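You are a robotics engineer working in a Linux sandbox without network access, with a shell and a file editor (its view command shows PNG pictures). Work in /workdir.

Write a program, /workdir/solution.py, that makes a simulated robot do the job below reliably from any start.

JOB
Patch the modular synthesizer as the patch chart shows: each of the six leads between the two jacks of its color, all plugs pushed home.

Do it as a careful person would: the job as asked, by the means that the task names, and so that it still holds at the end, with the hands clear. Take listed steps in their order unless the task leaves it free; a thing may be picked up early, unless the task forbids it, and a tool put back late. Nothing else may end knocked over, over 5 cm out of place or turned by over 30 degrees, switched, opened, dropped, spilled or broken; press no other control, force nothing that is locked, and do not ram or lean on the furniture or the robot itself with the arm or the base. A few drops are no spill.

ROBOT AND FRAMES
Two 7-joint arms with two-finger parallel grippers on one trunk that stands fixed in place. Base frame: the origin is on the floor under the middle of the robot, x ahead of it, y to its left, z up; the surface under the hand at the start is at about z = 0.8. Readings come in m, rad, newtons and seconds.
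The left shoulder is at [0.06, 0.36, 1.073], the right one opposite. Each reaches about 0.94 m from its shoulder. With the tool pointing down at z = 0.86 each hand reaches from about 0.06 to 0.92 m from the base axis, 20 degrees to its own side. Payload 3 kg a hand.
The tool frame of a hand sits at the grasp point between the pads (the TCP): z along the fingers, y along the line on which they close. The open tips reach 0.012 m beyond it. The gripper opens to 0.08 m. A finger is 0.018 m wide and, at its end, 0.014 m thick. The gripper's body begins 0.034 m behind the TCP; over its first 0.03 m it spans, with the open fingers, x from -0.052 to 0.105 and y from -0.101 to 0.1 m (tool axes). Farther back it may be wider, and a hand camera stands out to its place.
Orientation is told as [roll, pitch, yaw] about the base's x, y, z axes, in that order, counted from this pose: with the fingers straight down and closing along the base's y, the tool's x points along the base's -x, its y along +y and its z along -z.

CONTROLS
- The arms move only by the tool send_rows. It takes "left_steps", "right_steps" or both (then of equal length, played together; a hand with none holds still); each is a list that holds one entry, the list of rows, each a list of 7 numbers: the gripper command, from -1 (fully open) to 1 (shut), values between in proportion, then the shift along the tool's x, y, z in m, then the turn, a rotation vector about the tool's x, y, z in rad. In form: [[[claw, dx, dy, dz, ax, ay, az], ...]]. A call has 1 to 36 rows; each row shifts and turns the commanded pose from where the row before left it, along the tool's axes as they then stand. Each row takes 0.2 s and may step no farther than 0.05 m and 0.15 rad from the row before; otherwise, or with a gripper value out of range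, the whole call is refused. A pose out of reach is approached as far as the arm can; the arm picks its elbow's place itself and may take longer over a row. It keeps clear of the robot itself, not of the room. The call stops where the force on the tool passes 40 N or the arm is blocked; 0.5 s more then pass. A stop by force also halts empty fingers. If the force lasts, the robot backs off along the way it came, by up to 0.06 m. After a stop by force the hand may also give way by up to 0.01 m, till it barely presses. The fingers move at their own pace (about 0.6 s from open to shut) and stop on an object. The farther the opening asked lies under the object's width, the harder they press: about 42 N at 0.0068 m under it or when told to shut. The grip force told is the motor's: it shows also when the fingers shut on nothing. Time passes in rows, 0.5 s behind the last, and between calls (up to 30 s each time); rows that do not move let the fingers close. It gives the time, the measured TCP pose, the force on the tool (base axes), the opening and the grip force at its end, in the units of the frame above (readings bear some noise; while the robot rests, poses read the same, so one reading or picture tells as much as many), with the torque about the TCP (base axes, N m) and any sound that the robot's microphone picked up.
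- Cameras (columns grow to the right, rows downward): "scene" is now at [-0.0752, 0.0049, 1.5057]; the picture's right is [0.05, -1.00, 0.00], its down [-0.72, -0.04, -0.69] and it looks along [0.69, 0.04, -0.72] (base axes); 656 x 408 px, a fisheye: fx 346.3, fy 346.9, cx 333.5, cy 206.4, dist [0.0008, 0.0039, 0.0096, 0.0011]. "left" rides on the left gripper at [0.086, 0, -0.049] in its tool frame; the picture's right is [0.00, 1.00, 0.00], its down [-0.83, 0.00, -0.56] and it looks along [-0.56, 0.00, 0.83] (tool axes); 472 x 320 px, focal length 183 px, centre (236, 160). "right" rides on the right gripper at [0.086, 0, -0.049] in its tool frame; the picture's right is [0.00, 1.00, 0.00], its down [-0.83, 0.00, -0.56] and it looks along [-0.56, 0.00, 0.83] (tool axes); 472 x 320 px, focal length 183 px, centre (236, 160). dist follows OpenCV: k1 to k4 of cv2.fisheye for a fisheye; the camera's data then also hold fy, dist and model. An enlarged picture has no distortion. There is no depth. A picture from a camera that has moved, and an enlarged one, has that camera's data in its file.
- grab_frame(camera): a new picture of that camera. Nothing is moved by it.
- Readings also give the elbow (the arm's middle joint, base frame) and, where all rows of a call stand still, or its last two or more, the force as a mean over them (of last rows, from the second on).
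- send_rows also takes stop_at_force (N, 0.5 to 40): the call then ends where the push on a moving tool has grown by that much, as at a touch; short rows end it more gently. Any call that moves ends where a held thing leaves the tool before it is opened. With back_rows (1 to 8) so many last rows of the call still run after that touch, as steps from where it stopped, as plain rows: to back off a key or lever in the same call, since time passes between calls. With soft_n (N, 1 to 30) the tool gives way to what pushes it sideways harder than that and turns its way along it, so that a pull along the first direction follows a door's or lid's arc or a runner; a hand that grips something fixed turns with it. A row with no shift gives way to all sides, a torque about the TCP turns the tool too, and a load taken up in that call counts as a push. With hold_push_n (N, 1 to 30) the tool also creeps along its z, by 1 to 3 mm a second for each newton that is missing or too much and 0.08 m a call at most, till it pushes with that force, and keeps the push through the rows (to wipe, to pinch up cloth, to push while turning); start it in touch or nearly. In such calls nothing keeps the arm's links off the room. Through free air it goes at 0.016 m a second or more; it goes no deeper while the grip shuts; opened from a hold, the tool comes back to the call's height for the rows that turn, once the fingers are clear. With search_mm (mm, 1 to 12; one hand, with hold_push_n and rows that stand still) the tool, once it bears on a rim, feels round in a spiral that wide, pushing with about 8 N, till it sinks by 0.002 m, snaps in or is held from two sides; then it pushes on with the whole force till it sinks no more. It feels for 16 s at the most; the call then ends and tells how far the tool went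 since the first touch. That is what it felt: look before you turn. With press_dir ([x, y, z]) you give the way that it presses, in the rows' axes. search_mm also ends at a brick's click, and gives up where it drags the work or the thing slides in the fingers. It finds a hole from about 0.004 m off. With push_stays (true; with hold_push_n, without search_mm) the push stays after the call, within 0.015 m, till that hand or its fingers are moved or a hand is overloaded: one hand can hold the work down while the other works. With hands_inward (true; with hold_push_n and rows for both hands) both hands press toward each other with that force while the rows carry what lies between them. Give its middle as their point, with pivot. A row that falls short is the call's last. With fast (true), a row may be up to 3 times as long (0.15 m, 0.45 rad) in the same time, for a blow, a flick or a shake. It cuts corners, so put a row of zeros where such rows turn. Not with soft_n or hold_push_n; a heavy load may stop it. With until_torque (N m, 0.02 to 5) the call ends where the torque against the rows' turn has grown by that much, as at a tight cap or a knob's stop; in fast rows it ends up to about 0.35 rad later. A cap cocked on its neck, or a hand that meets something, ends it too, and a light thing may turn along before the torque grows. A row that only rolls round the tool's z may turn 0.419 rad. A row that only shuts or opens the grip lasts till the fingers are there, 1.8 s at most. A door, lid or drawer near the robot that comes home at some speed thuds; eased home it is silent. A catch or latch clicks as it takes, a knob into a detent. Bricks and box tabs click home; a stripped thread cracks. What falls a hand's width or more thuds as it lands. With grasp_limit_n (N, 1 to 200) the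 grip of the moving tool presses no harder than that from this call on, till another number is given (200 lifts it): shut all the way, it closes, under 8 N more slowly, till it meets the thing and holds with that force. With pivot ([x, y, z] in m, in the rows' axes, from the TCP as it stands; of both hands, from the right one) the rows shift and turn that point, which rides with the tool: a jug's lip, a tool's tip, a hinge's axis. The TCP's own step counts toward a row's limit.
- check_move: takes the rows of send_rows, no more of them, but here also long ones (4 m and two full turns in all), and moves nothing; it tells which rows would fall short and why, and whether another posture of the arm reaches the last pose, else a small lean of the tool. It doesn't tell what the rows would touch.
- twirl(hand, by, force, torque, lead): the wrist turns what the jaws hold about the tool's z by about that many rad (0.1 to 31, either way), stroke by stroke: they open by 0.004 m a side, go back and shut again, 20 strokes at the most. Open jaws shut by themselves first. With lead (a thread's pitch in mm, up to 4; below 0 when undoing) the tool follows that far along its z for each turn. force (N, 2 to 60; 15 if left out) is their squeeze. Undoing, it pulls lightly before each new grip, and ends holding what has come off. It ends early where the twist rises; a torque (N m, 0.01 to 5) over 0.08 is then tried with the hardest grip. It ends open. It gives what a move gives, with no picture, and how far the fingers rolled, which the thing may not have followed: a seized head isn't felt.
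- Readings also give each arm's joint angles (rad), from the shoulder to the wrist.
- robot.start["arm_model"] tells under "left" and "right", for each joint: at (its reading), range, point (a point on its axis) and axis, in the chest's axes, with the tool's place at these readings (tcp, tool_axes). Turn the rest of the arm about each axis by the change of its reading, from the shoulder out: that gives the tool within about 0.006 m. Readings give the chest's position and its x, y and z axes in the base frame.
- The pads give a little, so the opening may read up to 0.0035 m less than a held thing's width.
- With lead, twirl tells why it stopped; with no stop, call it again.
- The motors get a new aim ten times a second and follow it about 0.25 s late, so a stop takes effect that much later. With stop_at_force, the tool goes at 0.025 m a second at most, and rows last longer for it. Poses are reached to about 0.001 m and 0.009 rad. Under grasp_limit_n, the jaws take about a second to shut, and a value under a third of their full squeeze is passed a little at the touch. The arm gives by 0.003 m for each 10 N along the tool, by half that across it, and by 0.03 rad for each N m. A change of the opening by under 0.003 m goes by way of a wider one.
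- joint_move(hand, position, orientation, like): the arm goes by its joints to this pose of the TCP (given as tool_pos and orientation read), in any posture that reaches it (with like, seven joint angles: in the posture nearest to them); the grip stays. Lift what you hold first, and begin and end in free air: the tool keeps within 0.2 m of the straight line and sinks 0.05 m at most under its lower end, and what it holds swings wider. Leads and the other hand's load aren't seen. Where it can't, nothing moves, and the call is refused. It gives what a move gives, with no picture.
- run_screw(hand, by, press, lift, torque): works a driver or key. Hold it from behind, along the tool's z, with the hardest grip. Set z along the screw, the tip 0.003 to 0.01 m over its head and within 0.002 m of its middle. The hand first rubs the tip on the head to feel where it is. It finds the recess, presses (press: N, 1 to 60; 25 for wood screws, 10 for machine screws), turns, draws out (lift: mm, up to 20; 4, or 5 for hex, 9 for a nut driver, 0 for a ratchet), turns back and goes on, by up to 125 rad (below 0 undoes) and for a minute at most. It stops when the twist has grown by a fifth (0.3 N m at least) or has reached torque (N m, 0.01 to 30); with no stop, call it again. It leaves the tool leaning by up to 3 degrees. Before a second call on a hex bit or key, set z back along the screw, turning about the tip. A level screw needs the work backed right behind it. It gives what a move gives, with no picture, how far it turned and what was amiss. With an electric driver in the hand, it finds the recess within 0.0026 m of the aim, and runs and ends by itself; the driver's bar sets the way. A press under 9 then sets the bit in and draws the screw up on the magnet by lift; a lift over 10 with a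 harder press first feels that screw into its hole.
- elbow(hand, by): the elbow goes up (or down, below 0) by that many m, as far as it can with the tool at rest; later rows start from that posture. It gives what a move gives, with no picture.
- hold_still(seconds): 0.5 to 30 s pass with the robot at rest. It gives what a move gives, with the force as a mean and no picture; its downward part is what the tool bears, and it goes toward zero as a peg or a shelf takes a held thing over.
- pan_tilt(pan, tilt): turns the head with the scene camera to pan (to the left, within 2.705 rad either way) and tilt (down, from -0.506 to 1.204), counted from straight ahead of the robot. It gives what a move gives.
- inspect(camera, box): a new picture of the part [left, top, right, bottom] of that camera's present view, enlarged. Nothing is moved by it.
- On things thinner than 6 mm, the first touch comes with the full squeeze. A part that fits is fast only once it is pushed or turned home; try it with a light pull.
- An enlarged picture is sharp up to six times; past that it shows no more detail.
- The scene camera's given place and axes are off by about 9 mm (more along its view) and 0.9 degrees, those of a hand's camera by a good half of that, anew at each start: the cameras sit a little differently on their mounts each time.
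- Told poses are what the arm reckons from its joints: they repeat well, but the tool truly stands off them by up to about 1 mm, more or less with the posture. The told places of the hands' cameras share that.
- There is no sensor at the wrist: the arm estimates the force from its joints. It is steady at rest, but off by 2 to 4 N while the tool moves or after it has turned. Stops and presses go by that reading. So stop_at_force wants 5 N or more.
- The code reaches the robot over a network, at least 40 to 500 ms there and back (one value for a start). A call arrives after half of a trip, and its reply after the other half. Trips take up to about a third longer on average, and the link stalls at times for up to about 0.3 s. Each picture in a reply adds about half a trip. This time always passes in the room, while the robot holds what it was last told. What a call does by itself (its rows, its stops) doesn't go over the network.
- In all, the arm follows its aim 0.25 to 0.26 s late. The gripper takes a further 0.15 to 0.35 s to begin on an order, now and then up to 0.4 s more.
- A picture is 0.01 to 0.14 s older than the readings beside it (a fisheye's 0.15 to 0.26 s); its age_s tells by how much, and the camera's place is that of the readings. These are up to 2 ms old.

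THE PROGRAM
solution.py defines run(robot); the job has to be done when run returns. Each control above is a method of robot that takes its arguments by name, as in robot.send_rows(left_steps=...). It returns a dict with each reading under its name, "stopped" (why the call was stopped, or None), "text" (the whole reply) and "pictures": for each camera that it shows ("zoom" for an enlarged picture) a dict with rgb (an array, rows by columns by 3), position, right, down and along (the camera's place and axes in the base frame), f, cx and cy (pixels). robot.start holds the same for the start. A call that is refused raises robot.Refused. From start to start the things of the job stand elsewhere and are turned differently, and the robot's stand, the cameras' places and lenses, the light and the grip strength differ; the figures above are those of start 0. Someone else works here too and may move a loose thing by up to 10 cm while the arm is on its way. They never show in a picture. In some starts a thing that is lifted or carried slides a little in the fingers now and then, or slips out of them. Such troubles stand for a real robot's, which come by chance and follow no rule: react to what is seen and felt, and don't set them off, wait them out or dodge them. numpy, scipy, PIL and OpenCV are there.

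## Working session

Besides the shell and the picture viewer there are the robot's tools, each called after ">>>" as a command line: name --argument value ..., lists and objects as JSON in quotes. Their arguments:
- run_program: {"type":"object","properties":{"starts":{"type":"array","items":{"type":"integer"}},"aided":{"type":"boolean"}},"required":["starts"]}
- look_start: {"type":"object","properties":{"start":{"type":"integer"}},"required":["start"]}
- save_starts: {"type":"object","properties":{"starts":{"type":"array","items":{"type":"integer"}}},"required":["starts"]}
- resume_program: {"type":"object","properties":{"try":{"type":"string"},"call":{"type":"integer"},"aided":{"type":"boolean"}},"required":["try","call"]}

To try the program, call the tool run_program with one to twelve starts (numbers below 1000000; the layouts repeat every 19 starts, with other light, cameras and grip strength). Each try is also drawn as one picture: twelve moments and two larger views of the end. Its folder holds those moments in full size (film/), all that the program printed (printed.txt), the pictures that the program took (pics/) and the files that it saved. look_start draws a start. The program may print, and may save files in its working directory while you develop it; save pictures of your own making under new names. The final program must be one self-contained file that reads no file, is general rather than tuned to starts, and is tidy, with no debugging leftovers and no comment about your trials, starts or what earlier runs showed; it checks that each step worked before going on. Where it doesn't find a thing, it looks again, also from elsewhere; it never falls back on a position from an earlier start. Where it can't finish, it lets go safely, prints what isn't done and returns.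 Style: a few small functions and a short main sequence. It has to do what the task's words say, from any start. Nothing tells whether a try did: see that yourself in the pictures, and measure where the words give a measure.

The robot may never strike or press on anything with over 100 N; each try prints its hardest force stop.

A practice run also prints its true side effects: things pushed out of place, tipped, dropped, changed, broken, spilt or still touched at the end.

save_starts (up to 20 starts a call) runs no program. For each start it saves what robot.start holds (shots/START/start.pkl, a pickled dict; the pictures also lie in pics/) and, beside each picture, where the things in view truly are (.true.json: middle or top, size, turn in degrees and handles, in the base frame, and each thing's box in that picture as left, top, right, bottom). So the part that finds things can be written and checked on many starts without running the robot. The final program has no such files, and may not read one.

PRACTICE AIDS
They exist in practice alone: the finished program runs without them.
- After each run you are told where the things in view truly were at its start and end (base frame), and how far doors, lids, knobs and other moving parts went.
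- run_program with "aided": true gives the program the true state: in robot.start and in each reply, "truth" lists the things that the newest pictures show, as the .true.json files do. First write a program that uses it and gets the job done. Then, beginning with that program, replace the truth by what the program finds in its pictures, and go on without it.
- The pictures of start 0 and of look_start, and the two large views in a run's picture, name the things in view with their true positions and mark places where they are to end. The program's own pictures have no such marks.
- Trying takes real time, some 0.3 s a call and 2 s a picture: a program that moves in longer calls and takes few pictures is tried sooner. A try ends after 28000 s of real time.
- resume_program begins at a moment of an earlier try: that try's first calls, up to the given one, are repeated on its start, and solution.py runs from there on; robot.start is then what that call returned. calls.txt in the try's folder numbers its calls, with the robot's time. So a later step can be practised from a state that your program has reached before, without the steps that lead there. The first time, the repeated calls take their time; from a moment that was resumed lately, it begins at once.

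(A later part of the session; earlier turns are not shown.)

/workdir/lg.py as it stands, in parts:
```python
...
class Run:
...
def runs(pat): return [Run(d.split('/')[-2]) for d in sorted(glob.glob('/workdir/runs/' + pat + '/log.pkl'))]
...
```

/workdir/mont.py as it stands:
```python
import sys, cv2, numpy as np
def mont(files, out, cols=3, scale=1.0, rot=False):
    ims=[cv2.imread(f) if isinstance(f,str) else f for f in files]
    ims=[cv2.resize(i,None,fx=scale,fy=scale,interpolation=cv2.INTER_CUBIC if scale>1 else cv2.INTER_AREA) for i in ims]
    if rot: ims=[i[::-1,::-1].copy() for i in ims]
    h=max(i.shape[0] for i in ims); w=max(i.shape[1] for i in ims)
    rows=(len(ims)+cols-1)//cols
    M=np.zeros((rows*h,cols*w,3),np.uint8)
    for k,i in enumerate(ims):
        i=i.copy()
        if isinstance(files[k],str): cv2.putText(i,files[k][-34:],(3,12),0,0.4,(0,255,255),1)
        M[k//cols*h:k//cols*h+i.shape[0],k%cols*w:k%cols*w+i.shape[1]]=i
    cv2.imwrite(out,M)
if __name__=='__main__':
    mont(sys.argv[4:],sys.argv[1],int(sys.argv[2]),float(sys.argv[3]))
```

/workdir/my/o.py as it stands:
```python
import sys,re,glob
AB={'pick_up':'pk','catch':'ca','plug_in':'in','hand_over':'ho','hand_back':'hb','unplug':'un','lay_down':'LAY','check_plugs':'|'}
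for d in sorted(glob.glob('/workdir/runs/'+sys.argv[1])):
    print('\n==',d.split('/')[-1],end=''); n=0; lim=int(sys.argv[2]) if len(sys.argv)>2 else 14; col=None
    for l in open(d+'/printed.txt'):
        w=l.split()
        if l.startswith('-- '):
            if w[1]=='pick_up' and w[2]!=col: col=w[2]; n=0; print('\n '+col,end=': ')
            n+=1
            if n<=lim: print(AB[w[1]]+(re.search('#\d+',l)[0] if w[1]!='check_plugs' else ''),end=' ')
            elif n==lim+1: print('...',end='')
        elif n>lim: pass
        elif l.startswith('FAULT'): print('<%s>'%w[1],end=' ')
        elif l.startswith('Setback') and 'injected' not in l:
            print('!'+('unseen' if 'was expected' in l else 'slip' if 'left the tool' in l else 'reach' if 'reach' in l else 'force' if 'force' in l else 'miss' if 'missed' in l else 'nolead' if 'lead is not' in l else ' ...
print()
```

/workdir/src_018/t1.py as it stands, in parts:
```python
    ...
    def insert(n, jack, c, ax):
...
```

>>> run_program --starts '[11,15,3,4,2,1]' --aided true

```text
start 11: the program ran to its end; ended at 2913 s after 1604 calls; force stops 0; side effects: msyn tipped; msyn on the floor; msyn orange a on the floor; msyn orange b on the floor; msyn purple a on the floor; picture: runs/021_start11/film.png
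truly, at the start (base frame, m): green patch lead middle [0.599, 0.003, 0.803]; green plug middle [0.597, 0.143, 0.806], turned 179.0 degrees; green plug middle [0.59, -0.136, 0.806], turned 179.0 degrees; orange patch lead middle [0.631, 0.012, 0.803]; orange plug middle [0.628, 0.151, 0.806], turned 179.0 degrees; orange plug middle [0.624, -0.128, 0.806], turned 179.0 degrees; red patch lead middle [0.665, 0.025, 0.803]; red plug middle [0.663, 0.164, 0.806], turned 179.0 degrees; red plug middle [0.657, -0.115, 0.806], turned 179.0 degrees; purple patch lead middle [0.707, -0.006, 0.803]; purple plug middle [0.703, 0.133, 0.806], turned 180.0 degrees; purple plug middle [0.702, -0.146, 0.806], turned 180.0 degrees; yellow patch lead middle [0.754, 0.044, 0.803]; yellow plug middle [0.753, 0.183, 0.806], turned 179.0 degrees; yellow plug middle [0.746, -0.096, 0.806], turned 179.0 degrees; blue patch lead middle [0.803, 0.065, 0.803]
truly, at the end (base frame, m): green patch lead middle [0.793, 0.067, 0.81]; green plug middle [0.764, -0.014, 0.806], turned -96.0 degrees; green plug middle [0.722, 0.131, 0.806], turned 125.0 degrees; orange patch lead middle [0.422, -0.301, 0.035]; orange plug middle [0.496, -0.25, 0.018], turned 154.0 degrees; orange plug middle [0.416, -0.258, 0.006], turned 126.0 degrees; red patch lead middle [0.749, 0.034, 0.818]; red plug middle [0.701, -0.053, 0.806], turned -74.0 degrees; red plug middle [0.703, 0.144, 0.809], turned -64.0 degrees; purple patch lead middle [0.502, -0.476, 0.053]; purple plug middle [0.623, -0.517, 0.009], turned 74.0 degrees; purple plug middle [0.442, -0.4, 0.055], turned 148.0 degrees; yellow patch lead middle [0.73, 0.013, 0.804]; yellow plug middle [0.679, -0.058, 0.808], turned 89.0 degrees; yellow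 plug middle [0.681, 0.132, 0.806], turned -139.0 degrees; blue patch lead middle [0.734, 0.032, 0.805]
8] [0.66]
   fit pick_up red z455 [ 0.1 -1.4  0.4] [0.  3.7] [0.72]
   #1570 pick_up send_rows ["stopped in row 12 (left hand): the force on the tool changed by as much as was asked; the commanded pose now lies on the row's lin"]
   #1572 pick_up/take send_rows ["stopped in row 5 (left hand): the force on the tool changed by as much as was asked; the commanded pose now lies on the row's line"]
Setback: the hand missed the plug.
-- pick_up red #1575 t 2855.9
   fit pick_up/find_lying_plug/find_lying_plug/fit_lying_plug red z457 [ 0.1  1.5 -3.6] [-0.1  6.6] [0.9]
   fit pick_up/find_lying_plug/find_lying_plug/fit_lying_plug red z457 [ 0.1 -0.9  8.7] [-0.1  7. ] [0.72]
   fit pick_up red z458 [ 0.2 -1.5  0.6] [-0.1  4.2] [0.73]
   #1584 pick_up send_rows ["stopped in row 11 (left hand): the force on the tool changed by as much as was asked; the commanded pose now lies on the row's lin"]
   #1586 pick_up/take send_rows ["stopped in row 4 (left hand): the force on the tool changed by as much as was asked; the commanded pose now lies on the row's line"]
Setback: the hand missed the plug.
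-- check_plugs #1594 t 2895.5
   marks [0] none
   marks [0] none
Setback: the synthesizer is not in sight.
Not done: these leads are not patched: orange, blue, yellow, green, red
================================================================================================================================================================================================================================================================================================================================================================================================================================================================================================================================================================================================================================================================================================================================================================================================================================================================================================================================================================================================================================================================================================================================================================================================================================================
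END t 2912.7 home 2

start 15: the program ran to its end; ended at 1454 s after 1084 calls; force stops 0; side effects: none; picture: runs/021_start15/film.png
truly, at the start (base frame, m): green patch lead middle [0.546, 0.117, 0.803]; green plug middle [0.553, 0.256, 0.806], turned 175.0 degrees; green plug middle [0.528, -0.022, 0.806], turned 175.0 degrees; orange patch lead middle [0.593, 0.113, 0.803]; orange plug middle [0.584, 0.252, 0.806], turned -178.0 degrees; orange plug middle [0.592, -0.027, 0.806], turned -178.0 degrees; red patch lead middle [0.631, 0.08, 0.803]; red plug middle [0.63, 0.22, 0.806], turned 178.0 degrees; red plug middle [0.622, -0.059, 0.806], turned 178.0 degrees; purple patch lead middle [0.671, 0.07, 0.803]; purple plug middle [0.664, 0.21, 0.806], turned -179.0 degrees; purple plug middle [0.668, -0.069, 0.806], turned -179.0 degrees; yellow patch lead middle [0.701, 0.085, 0.803]; yellow plug middle [0.696, 0.224, 0.806], turned 180.0 degrees; yellow plug middle [0.696, -0.055, 0.806], turned 180.0 degrees; blue patch lead middle [0.763, 0.106, 0.803]
truly, at the end (base frame, m): green patch lead middle [0.599, -0.271, 0.906]; green plug middle [0.598, -0.227, 0.851], turned 177.0 degrees; green plug middle [0.556, -0.261, 0.851], turned -177.0 degrees; orange patch lead middle [0.598, -0.369, 0.9]; orange plug middle [0.55, -0.372, 0.851], turned 164.0 degrees; orange plug middle [0.592, -0.337, 0.851], turned 178.0 degrees; red patch lead middle [0.594, -0.201, 0.901]; red plug middle [0.558, -0.224, 0.851], turned -85.0 degrees; red plug middle [0.602, -0.153, 0.851], turned 177.0 degrees; purple patch lead middle [0.609, -0.336, 0.896]; purple plug middle [0.554, -0.298, 0.851], turned 180.0 degrees; purple plug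 middle [0.59, -0.375, 0.851], turned -179.0 degrees; yellow patch lead middle [0.7, 0.113, 0.81]; yellow plug middle [0.671, 0.211, 0.811], turned 165.0 degrees; yellow plug middle [0.724, 0.105, 0.806], turned 26.0 degrees; blue patch lead middle [0.577, -0.341, 0.921]
 z311 [ 2.9 -0.7 -0.6]
   r [ 0.519 -0.147  0.886] F [2.9, -0.7, -0.6] gap 0.0158 q [-1.0, 0.8, 1.4, 2.4, -1.4, 1.0, 1.4] el [0.27, -0.51, 1.27]
   l [0.575 0.044 0.939] F [-2.0, -0.4, 2.1] gap 0.0296 q [-0.3, 0.4, 0.8, 2.2, 0.9, 0.6, -2.0] el [0.25, 0.36, 1.34]
-- check_plugs #1074 t 1439.1
   marks [13] [-1.1 -0.4 -0.3  5.3]
   panel [0.5773, -0.2632, 0.8384] -3.16
   fit check_plugs red z312 [-0.  -0.4 -1.4] [-0.   0.4] [0.62]
   fit check_plugs green z312 [ 0.  -0.5  0.9] [-0.1 -1.7] [0.28]
   fit check_plugs blue z312 [-0.   0.6  1.3] [0.1 0.5] [0.72]
   fit check_plugs orange z312 [-0.   0.4  0.6] [0.  0.1] [0.8]
   fit check_plugs purple z312 [-0.2 -0.  -0.5] [-0.  -1.6] [0.74]
   fit check_plugs red z312 [-0.1  0.1 -2.1] [-0.4 -0.4] [0.43]
   fit check_plugs green z312 [ 0.  -0.1 -1.1] [0.1 0.3] [0.71]
   fit check_plugs purple z312 [-0.1  0.8 -2.8] [0.  0.2] [0.68]
   fit check_plugs blue z312 [-0.2  0.1 -0.7] [-0.  -0.8] [0.82]
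   fit check_plugs orange z312 [-0.1 -0.1 -0.7] [-0.3 -0.5] [0.77]
   marks [12] [-0.2  0.2 -0.1  0.5]
   panel [0.5771, -0.263, 0.8384] -3.13
   fit check_plugs green z313 [-0.   0.3  0.4] [0.  0.6] [0.76]
plugged {6: 1, 11: 1, 13: 1, 5: 1, 12: 1, 4: 1, 10: 1, 2: 1, 9: 1, 0: 1}
Not done: these leads are not patched: yellow
================================================================================================================================================================================================================================================================================================================================================================================================================================================================================================================================================================================================================================================================================================================================================================================================================================================================================================================================================================================================================================================================================================================================================================================================================================================
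END t 1453.6 home 10

start 3: the program ran to its end; ended at 1877 s after 1361 calls; force stops 0; side effects: none; picture: runs/021_start3/film.png
truly, at the start (base frame, m): green patch lead middle [0.586, 0.056, 0.803]; green plug middle [0.587, 0.196, 0.806], turned 177.0 degrees; green plug middle [0.575, -0.083, 0.806], turned 177.0 degrees; orange patch lead middle [0.635, 0.038, 0.803]; orange plug middle [0.619, 0.177, 0.806], turned -175.0 degrees; orange plug middle [0.642, -0.102, 0.806], turned -175.0 degrees; red patch lead middle [0.684, 0.045, 0.803]; red plug middle [0.675, 0.185, 0.806], turned -179.0 degrees; red plug middle [0.682, -0.094, 0.806], turned -179.0 degrees; purple patch lead middle [0.715, 0.029, 0.803]; purple plug middle [0.71, 0.168, 0.806], turned 180.0 degrees; purple plug middle [0.71, -0.111, 0.806], turned 180.0 degrees; yellow patch lead middle [0.747, 0.062, 0.803]; yellow plug middle [0.742, 0.202, 0.806], turned -180.0 degrees; yellow plug middle [0.743, -0.077, 0.806], turned -180.0 degrees; blue patch lead middle [0.794, 0.044, 0.803]
truly, at the end (base frame, m): green patch lead middle [0.666, -0.312, 0.881]; green plug middle [0.626, -0.352, 0.852], turned -65.0 degrees; green plug middle [0.667, -0.316, 0.851], turned -174.0 degrees; orange patch lead middle [0.663, -0.469, 0.913]; orange plug middle [0.664, -0.427, 0.851], turned -178.0 degrees; orange plug middle [0.622, -0.463, 0.851], turned 177.0 degrees; red patch lead middle [0.646, -0.287, 0.926]; red plug middle [0.669, -0.242, 0.851], turned 139.0 degrees; red plug middle [0.627, -0.315, 0.851], turned -177.0 degrees; purple patch lead middle [0.664, -0.409, 0.904]; purple plug middle [0.663, -0.464, 0.851], turned -176.0 degrees; purple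 plug middle [0.625, -0.389, 0.851], turned -174.0 degrees; yellow patch lead middle [0.678, -0.26, 0.913]; yellow plug middle [0.629, -0.241, 0.851], turned -177.0 degrees; yellow plug middle [0.668, -0.279, 0.851], turned -178.0 degrees; blue patch lead middle [0.661, -0.11, 0.805]
 1.2 -0.2 -1.1]
   r [ 0.587 -0.166  0.885] F [1.2, -0.2, -1.1] gap 0.0157 q [-0.8, 0.8, 1.3, 2.1, -1.2, 1.0, 1.9] el [0.29, -0.48, 1.27]
   l [ 0.636 -0.045  0.942] F [-3.0, 1.2, -1.9] gap 0.0297 q [-0.2, 0.7, 0.8, 1.8, 0.5, 0.5, -1.6] el [0.31, 0.35, 1.28]
-- check_plugs #1351 t 1862.8
   marks [12] [ 1.1  0.3 -0.5 -2.1]
   panel [0.6446, -0.3509, 0.8419] -1.74
   fit check_plugs red z400 [-0.1 -0.   0. ] [-0.2 -0.2] [0.52]
   fit check_plugs yellow z400 [ 0.   0.1 -0.5] [ 0.6 -0.3] [0.57]
   fit check_plugs green z400 [-0.   0.3  0.4] [0.1 0.2] [0.36]
   fit check_plugs orange z400 [-0.1  0.6 -0.4] [ 0.1 -1.1] [0.63]
   fit check_plugs purple z400 [-0.1  0.2  0.5] [-0.3 -0.9] [0.7]
   fit check_plugs yellow z400 [-0.  -0.2 -0.7] [0.1 0.5] [0.77]
   fit check_plugs red z400 [-0.1  1.  -1.2] [-0.2  1.9] [0.55]
   fit check_plugs green z400 [-0.1 -0.1 -3.6] [0.  0.9] [0.68]
   fit check_plugs purple z400 [-0.  -1.2  0.7] [-0.3 -2.2] [0.58]
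   fit check_plugs orange z400 [-0.1 -0.2 -0.4] [-0.1 -0.7] [0.69]
   marks [12] [-0.2 -0.5 -0.1 -0.2]
   panel [0.6444, -0.3514, 0.8419] -1.75
   fit check_plugs green z401 [-0.1 -0.8 -2.8] [0.1 0.7] [0.62]
plugged {6: 1, 11: 1, 13: 1, 5: 1, 1: 1, 7: 1, 10: 1, 2: 1, 9: 1, 0: 1}
Not done: these leads are not patched: blue
================================================================================================================================================================================================================================================================================================================================================================================================================================================================================================================================================================================================================================================================================================================================================================================================================================================================================================================================================================================================================================================================================================================================================================================================================================================
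END t 1877.0 home 10

start 4: the program ran to its end; ended at 2192 s after 1577 calls; force stops 0; side effects: board tray was pushed out of place; picture: runs/021_start4/film.png
truly, at the start (base frame, m): green patch lead middle [0.546, 0.071, 0.803]; green plug middle [0.554, 0.211, 0.806], turned 175.0 degrees; green plug middle [0.528, -0.067, 0.806], turned 175.0 degrees; orange patch lead middle [0.589, 0.076, 0.803]; orange plug middle [0.591, 0.215, 0.806], turned 177.0 degrees; orange plug middle [0.577, -0.063, 0.806], turned 177.0 degrees; red patch lead middle [0.624, 0.037, 0.803]; red plug middle [0.626, 0.176, 0.806], turned 177.0 degrees; red plug middle [0.61, -0.102, 0.806], turned 177.0 degrees; purple patch lead middle [0.661, 0.072, 0.803]; purple plug middle [0.657, 0.212, 0.806], turned 179.0 degrees; purple plug middle [0.654, -0.067, 0.806], turned 179.0 degrees; yellow patch lead middle [0.695, 0.08, 0.803]; yellow plug middle [0.696, 0.219, 0.806], turned 178.0 degrees; yellow plug middle [0.685, -0.059, 0.806], turned 178.0 degrees; blue patch lead middle [0.771, 0.115, 0.803]
truly, at the end (base frame, m): green patch lead middle [0.593, -0.293, 0.909]; green plug middle [0.593, -0.249, 0.851], turned 177.0 degrees; green plug middle [0.551, -0.284, 0.851], turned -178.0 degrees; orange patch lead middle [0.584, -0.379, 0.873]; orange plug middle [0.586, -0.36, 0.851], turned 84.0 degrees; orange plug middle [0.544, -0.394, 0.851], turned -126.0 degrees; red patch lead middle [0.692, 0.085, 0.807]; red plug middle [0.658, 0.206, 0.806], turned -23.0 degrees; red plug middle [0.758, 0.04, 0.806], turned -28.0 degrees; purple patch lead middle [0.575, -0.35, 0.888]; purple plug middle [0.548, -0.321, 0.851], turned -172.0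 degrees; purple plug middle [0.583, -0.397, 0.851], turned -178.0 degrees; yellow patch lead middle [0.526, -0.197, 0.833]; yellow plug middle [0.595, -0.212, 0.851], turned -172.0 degrees; yellow plug middle [0.495, -0.2, 0.724], turned 155.0 degrees; blue patch lead middle [0.57, -0.364, 0.92]
    0.003 0.006]
   bent end [0.    0.    0.001]
   fit catch/catch/find_bent_end red z435 [-37.    0.8   1.4] [19.2 44.6] [0.36 0.53]
Setback: the red plug is not where it was expected.
-- catch red #1509 t 2107.2
   fit catch/catch red z437 [-40.5 -11.9  -7.9] [4.9 0.2] [0.09 0.73]
   bent end [0.001 0.016 0.038]
   bent end [0.    0.003 0.007]
   bent end [0.    0.001 0.   ]
   fit catch/catch/find_bent_end red z443 [-38.    1.4   2.2] [18.6 43.8] [0.38 0.53]
Setback: the red plug is not where it was expected.
-- catch red #1532 t 2128.6
   fit catch/catch red z445 [-41.1 -12.1  -7.4] [6.4 4. ] [0.08 0.77]
   bent end [0.001 0.016 0.039]
   bent end [0.    0.004 0.005]
   bent end [-0.    -0.001  0.002]
   fit catch/catch/find_bent_end red z451 [-38.5  -0.1   0.7] [19.1 43.9] [0.29 0.5 ]
Setback: the red plug is not where it was expected.
-- lay_down #1555 t 2149.8
   r [ 0.451 -0.6    1.1  ] F [0.7, 1.7, -1.6] gap 0.0601 q [-2.2, 1.1, 2.0, 2.2, -0.9, 1.6, 0.2] el [-0.03, -0.61, 1.26]
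   l [0.659 0.222 0.816] F [0.1, 0.0, 1.9] gap 0.0114 q [-0.2, 0.6, 0.5, 2.0, -0.5, 0.7, -1.1] el [0.31, 0.38, 1.28]
-- check_plugs #1567 t 2177.1
   marks [0] none
   marks [0] none
Setback: the synthesizer is not in sight.
Not done: these leads are not patched: yellow, red
================================================================================================================================================================================================================================================================================================================================================================================================================================================================================================================================================================================================================================================================================================================================================================================================================================================================================================================================================================================================================================================================================================================================================================================================================================================
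END t 2191.8 home 9

start 2: the program ran to its end; ended at 1883 s after 1292 calls; force stops 1, the hardest at 40 N; side effects: none; picture: runs/021_start2/film.png
truly, at the start (base frame, m): green patch lead middle [0.555, 0.186, 0.803]; green plug middle [0.547, 0.325, 0.806], turned -179.0 degrees; green plug middle [0.553, 0.046, 0.806], turned -179.0 degrees; orange patch lead middle [0.593, 0.179, 0.803]; orange plug middle [0.588, 0.318, 0.806], turned 180.0 degrees; orange plug middle [0.588, 0.039, 0.806], turned 180.0 degrees; red patch lead middle [0.629, 0.185, 0.803]; red plug middle [0.624, 0.324, 0.806], turned 180.0 degrees; red plug middle [0.624, 0.045, 0.806], turned 180.0 degrees; purple patch lead middle [0.665, 0.179, 0.803]; purple plug middle [0.66, 0.318, 0.806], turned 180.0 degrees; purple plug middle [0.66, 0.039, 0.806], turned 180.0 degrees; yellow patch lead middle [0.696, 0.16, 0.803]; yellow plug middle [0.694, 0.299, 0.806], turned 179.0 degrees; yellow plug middle [0.688, 0.02, 0.806], turned 179.0 degrees; blue patch lead middle [0.752, 0.22, 0.803]
truly, at the end (base frame, m): green patch lead middle [0.722, 0.22, 0.814]; green plug middle [0.662, 0.313, 0.808], turned -25.0 degrees; green plug middle [0.767, 0.213, 0.806], turned 61.0 degrees; orange patch lead middle [0.592, -0.291, 0.905]; orange plug middle [0.594, -0.244, 0.851], turned 176.0 degrees; orange plug middle [0.551, -0.277, 0.851], turned 177.0 degrees; red patch lead middle [0.585, -0.105, 0.926]; red plug middle [0.612, -0.06, 0.851], turned 135.0 degrees; red plug middle [0.565, -0.13, 0.851], turned 177.0 degrees; purple patch lead middle [0.607, -0.231, 0.905]; purple plug middle [0.591, -0.281, 0.851], turned -43.0 degrees; purple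 plug middle [0.558, -0.203, 0.851], turned 177.0 degrees; yellow patch lead middle [0.604, -0.091, 0.922]; yellow plug middle [0.571, -0.056, 0.851], turned -177.0 degrees; yellow plug middle [0.608, -0.097, 0.851], turned 175.0 degrees; blue patch lead middle [0.708, 0.149, 0.811]
 0 #1262 t 1825.9
   marks [12] [-0.  -0.1  0.4 -0.3]
   fit plug_in red z371 [-0.7  0.  -0. ] [-2.7  0.6] [0.79 0.61]
   marks [6, 11] [ 0.2  0.5 -0.1  0.9]
   #1275 plug_in/push_home/push_home send_rows ['heard: snap']
   pushed [-0.781 -0.154 14.198] [-0.7 -2.6 17.5]
   peek z375 [-0.6 -0.5  2.4]
   r [0.534 0.021 0.886] F [-0.6, -0.5, 2.4] gap 0.0157 q [-0.1, 0.7, 0.9, 1.9, -0.9, 1.0, 2.0] el [0.3, -0.32, 1.29]
   l [0.59  0.14  0.941] F [-0.5, 1.8, -1.9] gap 0.0295 q [-0.1, 0.3, 0.3, 2.1, 1.0, 0.9, -2.1] el [0.23, 0.35, 1.35]
-- check_plugs #1285 t 1869.6
   marks [15] [ 0.3 -0.1 -0.2  1.4]
   panel [0.5812, -0.1669, 0.8403] -5.31
   fit check_plugs red z376 [-0.1 -0.4  0.1] [-0.3  0.1] [0.74]
   fit check_plugs yellow z376 [0.  0.2 0.9] [0.4 2.7] [0.71]
   fit check_plugs orange z376 [-0.1  0.2  0.4] [-0.3 -0. ] [0.72]
   fit check_plugs purple z376 [-0.1  0.6 -0. ] [ 0.1 -1.4] [0.69]
   fit check_plugs yellow z376 [ 0.  -0.1 -0.7] [ 0.3 -0.2] [0.78]
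   fit check_plugs red z376 [-0.   0.8 -2.9] [-0.2  0.5] [0.52]
   fit check_plugs purple z376 [-0.1  1.2 -0.6] [-0.1  0.6] [0.66]
   fit check_plugs orange z376 [-0.1  0.1 -1.1] [-0.3  0.2] [0.76]
plugged {6: 1, 11: 1, 13: 1, 5: 1, 1: 1, 7: 1, 9: 1, 0: 1}
Not done: these leads are not patched: blue, green
================================================================================================================================================================================================================================================================================================================================================================================================================================================================================================================================================================================================================================================================================================================================================================================================================================================================================================================================================================================================================================================================================================================================================================================================================================================
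END t 1882.9 home 8

start 1: the program ran to its end; ended at 2362 s after 1321 calls; force stops 1, the hardest at 41 N; side effects: none; picture: runs/021_start1/film.png
truly, at the start (base frame, m): green patch lead middle [0.56, 0.13, 0.803]; green plug middle [0.553, 0.269, 0.806], turned -179.0 degrees; green plug middle [0.556, -0.01, 0.806], turned -179.0 degrees; orange patch lead middle [0.597, 0.154, 0.803]; orange plug middle [0.594, 0.294, 0.806], turned 179.0 degrees; orange plug middle [0.59, 0.015, 0.806], turned 179.0 degrees; red patch lead middle [0.636, 0.115, 0.803]; red plug middle [0.631, 0.254, 0.806], turned 180.0 degrees; red plug middle [0.631, -0.025, 0.806], turned 180.0 degrees; purple patch lead middle [0.665, 0.129, 0.803]; purple plug middle [0.66, 0.268, 0.806], turned 180.0 degrees; purple plug middle [0.66, -0.011, 0.806], turned 180.0 degrees; yellow patch lead middle [0.705, 0.156, 0.803]; yellow plug middle [0.699, 0.295, 0.806], turned -180.0 degrees; yellow plug middle [0.7, 0.016, 0.806], turned -180.0 degrees; blue patch lead middle [0.738, 0.121, 0.803]
truly, at the end (base frame, m): green patch lead middle [0.611, -0.24, 0.907]; green plug middle [0.607, -0.196, 0.851], turned -179.0 degrees; green plug middle [0.566, -0.233, 0.851], turned 180.0 degrees; orange patch lead middle [0.731, 0.157, 0.806]; orange plug middle [0.669, 0.2, 0.806], turned -66.0 degrees; orange plug middle [0.718, 0.144, 0.806], turned 139.0 degrees; red patch lead middle [0.605, -0.178, 0.898]; red plug middle [0.566, -0.196, 0.851], turned -61.0 degrees; red plug middle [0.607, -0.121, 0.851], turned -3.0 degrees; purple patch lead middle [0.625, -0.299, 0.894]; purple plug middle [0.566, -0.27, 0.851], turned -177.0 degrees; purple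 plug middle [0.606, -0.344, 0.851], turned -179.0 degrees; yellow patch lead middle [0.551, -0.133, 0.835]; yellow plug middle [0.535, -0.097, 0.813], turned 5.0 degrees; yellow plug middle [0.607, -0.159, 0.851], turned 17.0 degrees; blue patch lead middle [0.59, -0.31, 0.922]
nap']
   pushed [-0.214  0.294 13.663] [-1.7 -2.  17. ]
   peek z381 [ 2.1 -0.5  1.7]
   r [ 0.522 -0.121  0.884] F [2.1, -0.5, 1.7] gap 0.0158 q [-0.9, 0.9, 1.4, 2.3, -1.4, 0.9, 1.4] el [0.28, -0.5, 1.26]
   l [0.569 0.073 0.939] F [-1.6, 10.0, 16.1] gap 0.0304 q [0.5, 0.2, -0.1, 2.2, 1.2, 0.8, -2.1] el [0.2, 0.3, 1.36]
-- check_plugs #1311 t 2342.8
   marks [13] [-1.4  0.   0.8 -0.1]
   panel [0.5868, -0.233, 0.8392] -0.51
   fit check_plugs red z382 [-0.1  0.6 -0.3] [-0.3 -0.6] [0.68]
   fit check_plugs yellow z382 [ 0.  -0.7 -0.1] [0.1 0.4] [0.67]
   fit check_plugs green z382 [ 0.  -1.6  7.1] [-0.  -0.3] [0.21]
   fit check_plugs blue z382 [-0.   0.2  0.1] [0.1 0.8] [0.72]
   fit check_plugs purple z382 [-0.1  0.5 -1.5] [-0.1 -1. ] [0.62]
   fit check_plugs red z382 [-0.1 -1.  -2. ] [-0.2 -2.1] [0.48]
   fit check_plugs green z382 [-0.1 -0.6 -2.9] [ 0.1 -0.1] [0.62]
   fit check_plugs purple z382 [-0.1  0.8 -2.6] [-0.2  0.4] [0.66]
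   fit check_plugs blue z382 [-0.2  0.2 -1.9] [ 0.  -1.2] [0.79]
   marks [12] [-1.7 -0.2  0.9  0.8]
   panel [0.5871, -0.2332, 0.8392] -0.47
   fit check_plugs green z383 [-0.   0.1 -0.8] [-0.1  1.1] [0.77]
plugged {6: 1, 11: 1, 12: 1, 4: 1, 1: 1, 10: 1, 2: 1, 9: 1, 0: 1}
Not done: these leads are not patched: orange, yellow
================================================================================================================================================================================================================================================================================================================================================================================================================================================================================================================================================================================================================================================================================================================================================================================================================================================================================================================================================================================================================================================================================================================================================================================================================================================
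END t 2361.5 home 9
```

```bash
cd /workdir; python my/o.py '021*' 13 2>/dev/null
```

```text
== 021_start1
 purple: pk#54 ca#69 in#82 ho#98 in#106 <panel2> !panel in#115 | 
 orange: pk#141 ca#157 in#170 ho#187 in#195 <right2> in#208 !unseen in#221 !unseen in#234 !unseen | un#262 hb#275 ca#284 !reach ca#309 !reach ...
 blue: pk#530 <moved> !unseen pk#541 ca#557 in#570 ho#586 in#594 | 
 yellow: pk#620 ca#636 in#649 <left_ho> un#669 hb#682 ca#690 !unseen ca#713 !unseen ca#736 !unseen LAY#759 | pk#774 !unseen pk#785 !reach pk#794 !reach ...
 green: pk#976 ca#992 in#1005 <panel1> !panel in#1012 ho#1028 in#1036 | 
 red: pk#1062 ca#1078 in#1091 <left1> hb#1104 !force ca#1113 !miss ca#1149 !miss LAY#1185 | pk#1200 !miss pk#1216 ca#1230 in#1264 ho#1280 ...
== 021_start11
 purple: pk#54 ca#68 in#81 ho#97 in#105 <right2> un#113 hb#126 ca#135 in#165 ho#181 in#189 | !panel 
 orange: pk#218 <moved> !unseen pk#229 ca#245 in#258 !panel !panel LAY#268 | !panel pk#287 ca#303 in#316 !panel !panel LAY#326 | !panel pk#345 ca#361 ...
 blue: pk#424 ca#440 in#453 !panel !panel LAY#463 | !panel pk#482 !miss pk#500 !miss pk#517 !miss pk#534 ca#550 in#563 !panel !panel LAY#573 | !panel ...
 yellow: pk#787 ca#803 in#816 <panel1> !panel !panel LAY#826 | !panel pk#845 ca#861 in#874 !panel !panel LAY#884 | !panel pk#903 ca#919 !miss pk#950 ...
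 green: pk#1095 ca#1111 in#1124 !panel !panel LAY#1134 | !panel pk#1153 !miss pk#1170 ca#1185 in#1219 !panel !panel LAY#1229 | !panel pk#1248 !miss pk#1264 ...
 red: pk#1339 ca#1355 in#1368 !panel !panel LAY#1378 | !panel pk#1397 !miss pk#1412 ca#1426 !miss ca#1458 !miss ca#1490 !miss LAY#1522 | !panel pk#1540 !reach ...
== 021_start15
 purple: pk#54 <moved> !unseen pk#63 ca#77 in#90 ho#106 in#114 | 
 orange: pk#140 ca#156 in#169 <left_ho> un#190 hb#203 ca#212 in#242 ho#259 in#267 | 
 blue: pk#293 ca#309 in#322 <panel1> !panel in#329 ho#345 in#353 | 
 yellow: pk#379 ca#395 !unseen ca#418 !unseen ca#441 !unseen ca#464 !unseen LAY#487 | pk#502 ca#518 in#548 <left1> hb#561 ca#569 !reach ca#594 !reach ...
 green: pk#822 ca#836 in#849 ho#865 in#873 <panel2> !panel in#882 | 
 red: pk#908 ca#923 in#936 ho#952 in#960 <right2> un#968 hb#981 ca#989 in#1027 ho#1043 in#1051 | 
== 021_start2
 purple: pk#54 ca#68 in#81 <left1> hb#94 ca#102 in#136 ho#152 in#160 | 
 orange: pk#186 ca#202 in#215 ho#231 in#239 <panel2> !panel in#248 | 
 blue: pk#274 ca#290 in#303 ho#319 in#327 <right2> un#335 hb#348 ca#356 !unseen ca#379 in#409 !force hb#416 ca#424 !unseen LAY#447 ...
 yellow: pk#703 <moved> !unseen pk#714 ca#729 in#742 ho#758 in#766 | 
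 green: pk#792 ca#806 in#819 <left_ho> un#839 hb#852 ca#860 !miss ca#891 !miss ca#922 !miss LAY#953 | pk#968 !miss pk#984 ca#998 !unseen ...
 red: pk#1203 ca#1218 in#1231 <panel1> !panel in#1238 ho#1254 in#1262 | 
== 021_start3
 purple: pk#54 ca#68 in#81 <left_ho> un#101 hb#114 ca#123 in#153 ho#169 in#177 | 
 orange: pk#203 ca#219 in#232 <panel1> !panel in#239 ho#255 in#263 | 
 blue: pk#289 ca#305 in#318 <left1> hb#331 ca#340 !miss ca#376 !miss ca#412 !miss LAY#448 | pk#463 !miss pk#480 ca#496 !unseen ca#519 !unseen ...
 yellow: pk#711 ca#727 in#761 ho#777 in#785 <panel2> !panel in#794 | 
 green: pk#820 ca#836 in#849 ho#865 in#873 <right2> in#886 !unseen in#899 !unseen in#912 un#931 !miss | un#952 hb#965 ca#973 !unseen ...
 red: pk#1266 <moved> !unseen pk#1276 ca#1291 in#1304 ho#1320 in#1328 | 
== 021_start4
 purple: pk#54 ca#68 in#81 <panel1> !panel in#88 ho#104 in#112 | 
 orange: pk#138 ca#154 in#167 <left1> hb#180 ca#188 !miss ca#220 !miss ca#256 !miss LAY#288 | pk#303 ca#319 !miss ca#351 !miss ca#387 !miss ...
 blue: pk#567 !miss pk#582 !miss pk#599 !miss pk#616 !miss | !panel pk#650 ca#666 in#679 ho#695 in#703 <panel2> !panel in#712 | !panel 
 yellow: pk#741 ca#757 in#770 !the pin did not find the jack. !panel LAY#792 | !panel pk#811 ca#827 in#840 ho#857 !miss ho#865 !miss ho#873 !miss ho#881 !miss | !panel ...
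 green: pk#1006 <moved> !unseen pk#1016 ca#1031 in#1044 ho#1060 in#1068 | !panel 
 red: pk#1097 ca#1111 in#1124 <left_ho> un#1144 hb#1157 ca#1165 !miss ca#1201 !miss ca#1237 !miss LAY#1273 | !panel pk#1291 !miss pk#1307 ca#1323 !miss ...
```

```bash
cd /workdir && sed -n '/^-- catch purple #135/,/^-- pick_up orange/p' runs/021_start11/printed.txt | grep -v "^   [rl] " | cut -c1-200; python lg.py c 021_start11 203 214 right
```

```text
-- catch purple #135 t 259.1
   fit catch/catch purple z36 [ -5.1 -26.5   7.1] [3.  0.5] [0.09 0.53]
   bent end [-0.002  0.085  0.021]
   bent end [-0.     0.001 -0.001]
   bent end [ 0.    -0.002  0.   ]
   fit catch/catch/find_bent_end purple z42 [ 1.2 -1.6  0.2] [ -3.4 -16.8] [0.61 0.63]
   fit catch/catch purple z44 [ 0.2  0.6 -0.1] [ 2.2 -0.3] [0.8  0.72]
-- plug_in purple 6 #165 t 304.2
   marks [11] [ 0.   0.  -0.9 -0.1]
   fit plug_in purple z47 [0.1 0.2 1.6] [ 0.2 -0.1] [0.8  0.47]
   marks [3, 12] [-0.  -0.1 -0.9  0.9]
   #178 plug_in/push_home/push_home send_rows ['heard: snap']
   pushed [-0.063 -0.067 13.889] [ 1.1 -0.3 21.6]
-- hand_over purple 6 #181 t 336.1
   fit hand_over/hand_over purple z51 [-0.   0.1 -0.2] [ 0.  -0.5] [0.95]
   between 25.4
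-- plug_in purple 11 #189 t 353.7
   marks [16] [-0.2  0.  -0.7 -1.1]
   fit plug_in purple z53 [-1.  -1.5  0.4] [0.3 0.8] [0.71 0.58]
   marks [8, 17] [ 0.   0.  -0.6  0.2]
   #202 plug_in/push_home/push_home send_rows ['heard: snap']
   pushed [-0.488  0.098 14.52 ] [-1.1 -2.6 15.5]
   peek z57 [ 7.4 -0.4 -6.1]
   #208 let_go/step_back send_rows ['heard: pop']
   #211 park/park send_rows ['heard: pop, thud']
-- check_plugs #212 t 396.4
   #213 check_plugs/watch_panel send_rows ['heard: thud, thud, thud']
   marks [0] none
   marks [0] none
Setback: the synthesizer is not in sight.
-- pick_up orange #218 t 405.2
203 374.7 in/push_home/push_home send_ r [ 0.598 -0.365  0.866] F[-2.0, -1.4, 5.1] g0.0108 q[-1.3  1.   1.3  2.3 -1.4  0.9  0.8]
204 376.7 plug_in send_ r [ 0.598 -0.365  0.866] F[2.0, -0.3, 1.3] g0.016 q[-1.3  1.   1.3  2.3 -1.4  0.9  0.8]
205 379.9 plug_in/back_out send_ r [ 0.556 -0.367  0.884] F[7.5, -0.6, -5.2] g0.0158 q[-1.5  0.9  1.4  2.4 -1.4  0.9  0.8]
208 384.4 let_go/step_back send_ r [ 0.521 -0.368  0.926] F[-0.2, 0.4, 0.1] g0.016 q[-1.7  0.9  1.6  2.5 -1.3  0.9  0.8]
209 388.8 park/park send_ r [ 0.521 -0.368  0.926] F[0.4, -1.2, 0.8] g0.016 q[-1.7  0.9  1.6  2.5 -1.3  0.9  0.8]
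210 391.0 park/park joint r [ 0.521 -0.368  0.926] F[1.4, 0.5, 0.9] g0.016 q[-1.7  0.9  1.6  2.5 -1.3  0.9  0.8]
211 394.5 park/park send_ r [ 0.45  -0.598  1.101] F[0.6, 1.4, -1.4] g0.016 q[-2.2  1.1  2.   2.2 -0.9  1.6  0.2]
212 396.4 park/park joint r [ 0.451 -0.601  1.1  ] F[-0.1, 1.0, 0.9] g0.016 q[-2.2  1.1  2.   2.2 -0.9  1.6  0.2]
213 399.7 heck_plugs/watch_panel send_ r [ 0.536 -0.313  1.001] F[-0.5, -1.6, -0.2] g0.016 q[-1.6  0.8  1.8  2.4 -0.9  1.1  0.8]
```

```bash
cd /workdir && sed -n '/^-- pick_up blue #616/,/^-- catch blue/p' runs/021_start4/printed.txt | grep -v "^   [rl] " | cut -c1-120 | tail -8; python - <<'E'
from lg import *
from mont import mont
r=Run('021_start11'); q=Run('021_start4')
z=[x['views'][0]['n'] for x in q.log['refits'] if not x['new'] and 'check' in x['where']]
print(z)
ims=[cv2.imread(r.zooms[n])[::-1,::-1] for n in (54,56,57)]+[cv2.imread(q.zooms[n])[::-1,::-1] for n in z[:3]]
mont(ims,'/workdir/my/a.png',3,0.8)
E
```

```text
   fit pick_up/find_lying_plug/find_lying_plug/fit_lying_plug blue z194 [-0.  -1.9 -3. ] [0.  7.5] [0.47]
   fit pick_up/find_lying_plug/find_lying_plug/fit_lying_plug blue z194 [-0.1  2.6  7.4] [0.  6.9] [0.38]
   fit pick_up/find_lying_plug/find_lying_plug/fit_lying_plug blue z195 [-0.1  0.1 -0. ] [-0.   7.2] [0.83]
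   fit pick_up/find_lying_plug/find_lying_plug/fit_lying_plug blue z195 [-0.   0.6  5.3] [0.1 5.6] [0.74]
   fit pick_up/find_lying_plug/find_lying_plug/fit_lying_plug blue z196 [-0.   1.6 -2.5] [-0.   3.8] [0.44]
   fit pick_up/find_lying_plug/find_lying_plug/fit_lying_plug blue z196 [ 0.  -1.2  7.1] [0.  4.2] [0.36]
   fit pick_up blue z197 [-0.1  0.3  0.8] [ 0.1 -3.4] [0.82]
-- catch blue #666 t 917.3
[188, 190, 191, 216, 217, 235, 236, 256, 257, 282, 283, 310, 311, 366, 367, 415, 416, 453, 454]
```

View /workdir/my/a.png

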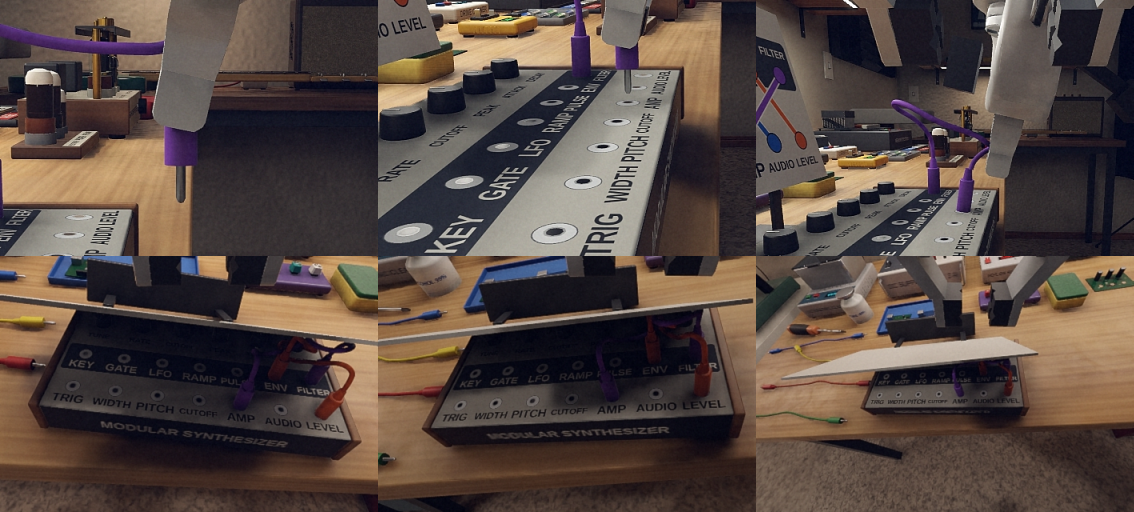

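```bash
cd /workdir && cat > my/cb.py <<'E'
import sys; sys.path.insert(0,'/workdir')
from lg import *
np.set_printoptions(precision=2)
for r in runs(sys.argv[1]):
    S=sorted(r.log['states']); C=r.log['calls']; prev=''
    for a,b in zip(S,S[1:]):
        cs=[c for c in C if a<c['n']<=b]
        if not cs: continue
        w=cs[0]['where'].split('/')[0]
        if w=='catch' and prev!='catch' and any('bent' in c['where'] for c in cs):
            out=[]
            for f in r.log['fits']:
                if a<f['call']<=b:
                    z=f['plug'][1][:,2]; out.append('z%d(%d,%d)%s'%(f['views'][0]['n'],np.degrees(np.arcsin(z[0])),np.degrees(np.arcsin(z[1])),(f['scores']*100).astype(int)))
            t=[c for c in cs if 'take' in c['where']]
            print(r.name[9:],a,prev[:6],*out[1:3],[(c['right_finger_gap'],int(bool(c['stopped']))) for c in t[:2]], 'REACH' if any('out of reach' in c['text'] for c in cs) else '')
        prev=w
E
python my/cb.py '021*'
```

```text
1 284 hand_b z84(-39,-20)[50 57] [] REACH
1 415 pick_u z123(-47,0)[49 49] [] REACH
1 690 hand_b z205(12,-21)[79  0] [] 
1 839 pick_u z259(16,-28)[68 73] z261(13,-29)[86 57] [(0.0595, 0), (0.0109, 0)] 
1 1113 hand_b z331(-14,9)[36 68] z333(-17,13)[55 93] [(0.0598, 0), (0.0, 0)] REACH
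1 1230 pick_u z364(6,23)[52 73] z366(7,26)[ 68 102] [(0.0598, 0), (0.0115, 0)] 
11 135 hand_b z42(3,-16)[60 63] z44(1,-17)[80 72] [(0.0599, 0), (0.011, 0)] 
11 361 pick_u z108(2,23)[58 84] z110(3,21)[ 73 102] [(0.06, 0), (0.011, 0)] 
11 608 pick_u z179(-37,20)[57 76] z181(-36,19)[ 76 104] [(0.0602, 0), (0.0, 0)] 
11 919 pick_u z272(-18,34)[77 69] z274(-18,35)[85 94] [(0.0602, 1), (0.0602, 0)] 
11 966 pick_u z288(-38,18)[82 62] z290(-39,15)[ 99 106] [(0.0602, 0), (0.0, 0)] 
11 1185 pick_u z356(5,32)[58 76] z358(7,29)[ 97 103] [(0.06, 0), (0.0118, 0)] 
11 1280 pick_u z383(-4,39)[59 76] z385(-3,38)[ 94 104] [(0.0602, 0), (0.0114, 0)] 
11 1426 pick_u z421(-26,13)[49 76] z423(-27,17)[ 79 103] [(0.0602, 0), (0.0, 0)] 
15 212 hand_b z67(-7,-18)[60 46] z69(-4,-20)[81 58] [(0.06, 0), (0.0112, 0)] 
15 395 pick_u z121(10,-2)[86  0] [] 
15 518 pick_u z160(3,11)[67 67] z162(2,10)[ 81 105] [(0.0602, 0), (0.0108, 0)] 
15 569 hand_b z174(-23,7)[64 66] [] REACH
15 675 pick_u z205(0,74)[50 66] z207(0,75)[65 88] [(0.0596, 0), (0.0, 0)] 
15 989 hand_b z292(25,8)[51 70] z294(21,9)[65 85] [(0.06, 0), (0.0112, 0)] 
2 102 hand_b z34(13,11)[32 73] z36(15,14)[84 89] [(0.0598, 0), (0.0121, 0)] 
2 356 hand_b z106(2,-25)[27 71] [] 
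2 424 hand_b z127(-6,-37)[22 73] [] 
2 496 pick_u z148(-4,-22)[16 79] [] 
2 596 pick_u z179(-4,-22)[16 76] [] 
2 860 hand_b z258(-8,-11)[53 51] z260(-12,-13)[75 65] [(0.0596, 0), (0.0596, 0)] REACH
2 998 pick_u z297(0,-43)[ 5 64] [] 
2 1096 pick_u z326(-29,-5)[13 72] [] 
3 123 hand_b z40(2,-20)[44 68] z42(3,-18)[74 75] [(0.0595, 0), (0.0109, 0)] 
3 340 hand_b z102(-10,12)[43 75] z104(-11,17)[79 97] [(0.0598, 0), (0.0, 0)] 
3 496 pick_u z151(-47,0)[ 5 83] [] 
3 596 pick_u z182(-24,-4)[45 69] [] REACH
3 727 pick_u z221(5,2)[64 78] z223(3,0)[86 99] [(0.0602, 0), (0.0109, 0)] 
3 973 hand_b z288(-5,-53)[14 63] [] 
3 1136 pick_u z339(44,3)[24 71] [] 
4 188 hand_b z59(-16,24)[56 70] z61(-10,20)[90 80] [(0.0598, 0), (0.0, 0)] 
4 319 pick_u z98(3,51)[65 59] z100(7,53)[89 78] [(0.0605, 0), (0.0, 0)] 
4 482 pick_u z147(12,43)[66 68] z149(9,44)[97 91] [(0.0603, 0), (0.0119, 0)] 
4 922 hand_b z269(7,-23)[67 55] z271(9,-23)[107  61] [(0.0601, 0), (0.011, 0)] 
4 1165 hand_b z336(-9,2)[37 63] z338(-13,8)[54 93] [(0.0598, 0), (0.0, 0)] 
4 1323 pick_u z385(-8,8)[34 62] z387(-12,14)[60 93] [(0.0605, 0), (0.0, 0)] 
4 1463 pick_u z427(-12,53)[40 47] [] 
```

```bash
cd /workdir && sed -n '/^-- pick_up yellow #379/,/^-- catch yellow #418/p' runs/021_start15/printed.txt | cut -c1-160;  sed -n '/^-- catch yellow #727/,/^-- plug_in/p' runs/021_start3/printed.txt | head -4| cut -c1-160; python lg.py z 021_start15 3 0.75 110 113-115 121-122
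```

```text
-- pick_up yellow #379 t 537.3
   fit pick_up/find_lying_plug/find_lying_plug/fit_lying_plug yellow z110 [-0.1 -0.  -0. ] [-0.  1.] [0.87]
   fit pick_up/find_lying_plug/find_lying_plug/fit_lying_plug yellow z110 [-0.1 -0.   5.1] [ 0.  -0.5] [0.73]
   fit pick_up/find_lying_plug/find_lying_plug/fit_lying_plug yellow z111 [-0.  -1.6  0.6] [ 0.  -0.7] [0.86]
   fit pick_up/find_lying_plug/find_lying_plug/fit_lying_plug yellow z111 [-0.1  1.7  4.3] [ 0.  -0.8] [0.71]
   fit pick_up/find_lying_plug/find_lying_plug/fit_lying_plug yellow z112 [  0.    0.4 -24.2] [ 0. -9.] [0.7]
   fit pick_up/find_lying_plug/find_lying_plug/fit_lying_plug yellow z112 [ 0.1 -2.2 35.1] [-0.  -8.7] [0.9]
   fit pick_up/find_lying_plug/find_lying_plug/fit_lying_plug yellow z113 [  0.1  -1.  -25.4] [-0.   9.5] [0.67]
   fit pick_up/find_lying_plug/find_lying_plug/fit_lying_plug yellow z113 [ 0.1 -1.2 18.4] [ 0.1 12.7] [0.42]
   fit pick_up yellow z114 [-0.   0.7 -5. ] [0.  0.3] [0.86]
   r [ 0.498 -0.237  0.999] F [1.4, -1.5, 0.2] gap 0.016 q [-1.5, 0.6, 1.9, 2.5, -0.9, 1.1, 0.9] el [0.14, -0.52, 1.35]
   l [ 0.658 -0.126  1.068] F [-0.3, 1.1, -0.1] gap 0.0108 q [0.1, 0.7, 0.7, 1.4, 0.1, 0.9, -1.0] el [0.3, 0.28, 1.28]
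-- catch yellow #395 t 560.7
   fit catch/catch yellow z115 [ -7.6 -12.   -9.9] [-1.8 -0.5] [0.07 0.63]
   bent end [ 0.008  0.137 -0.04 ]
   bent end [0.001 0.013 0.001]
   bent end [-0.    -0.006 -0.003]
   fit catch/catch/find_bent_end yellow z121 [-23.7 -10.2   3.3] [-10.6  -1.5] [0.87 0.  ]
Setback: the yellow plug is not where it was expected.
-- catch yellow #418 t 585.7
-- catch yellow #727 t 1001.8
   #728 catch/catch send_rows ['heard: thud']
   fit catch/catch yellow z215 [-55.    9.5  -0.7] [-1.3  2.3] [0.95 0.02]
   bent end [-0.    -0.001  0.   ]
```

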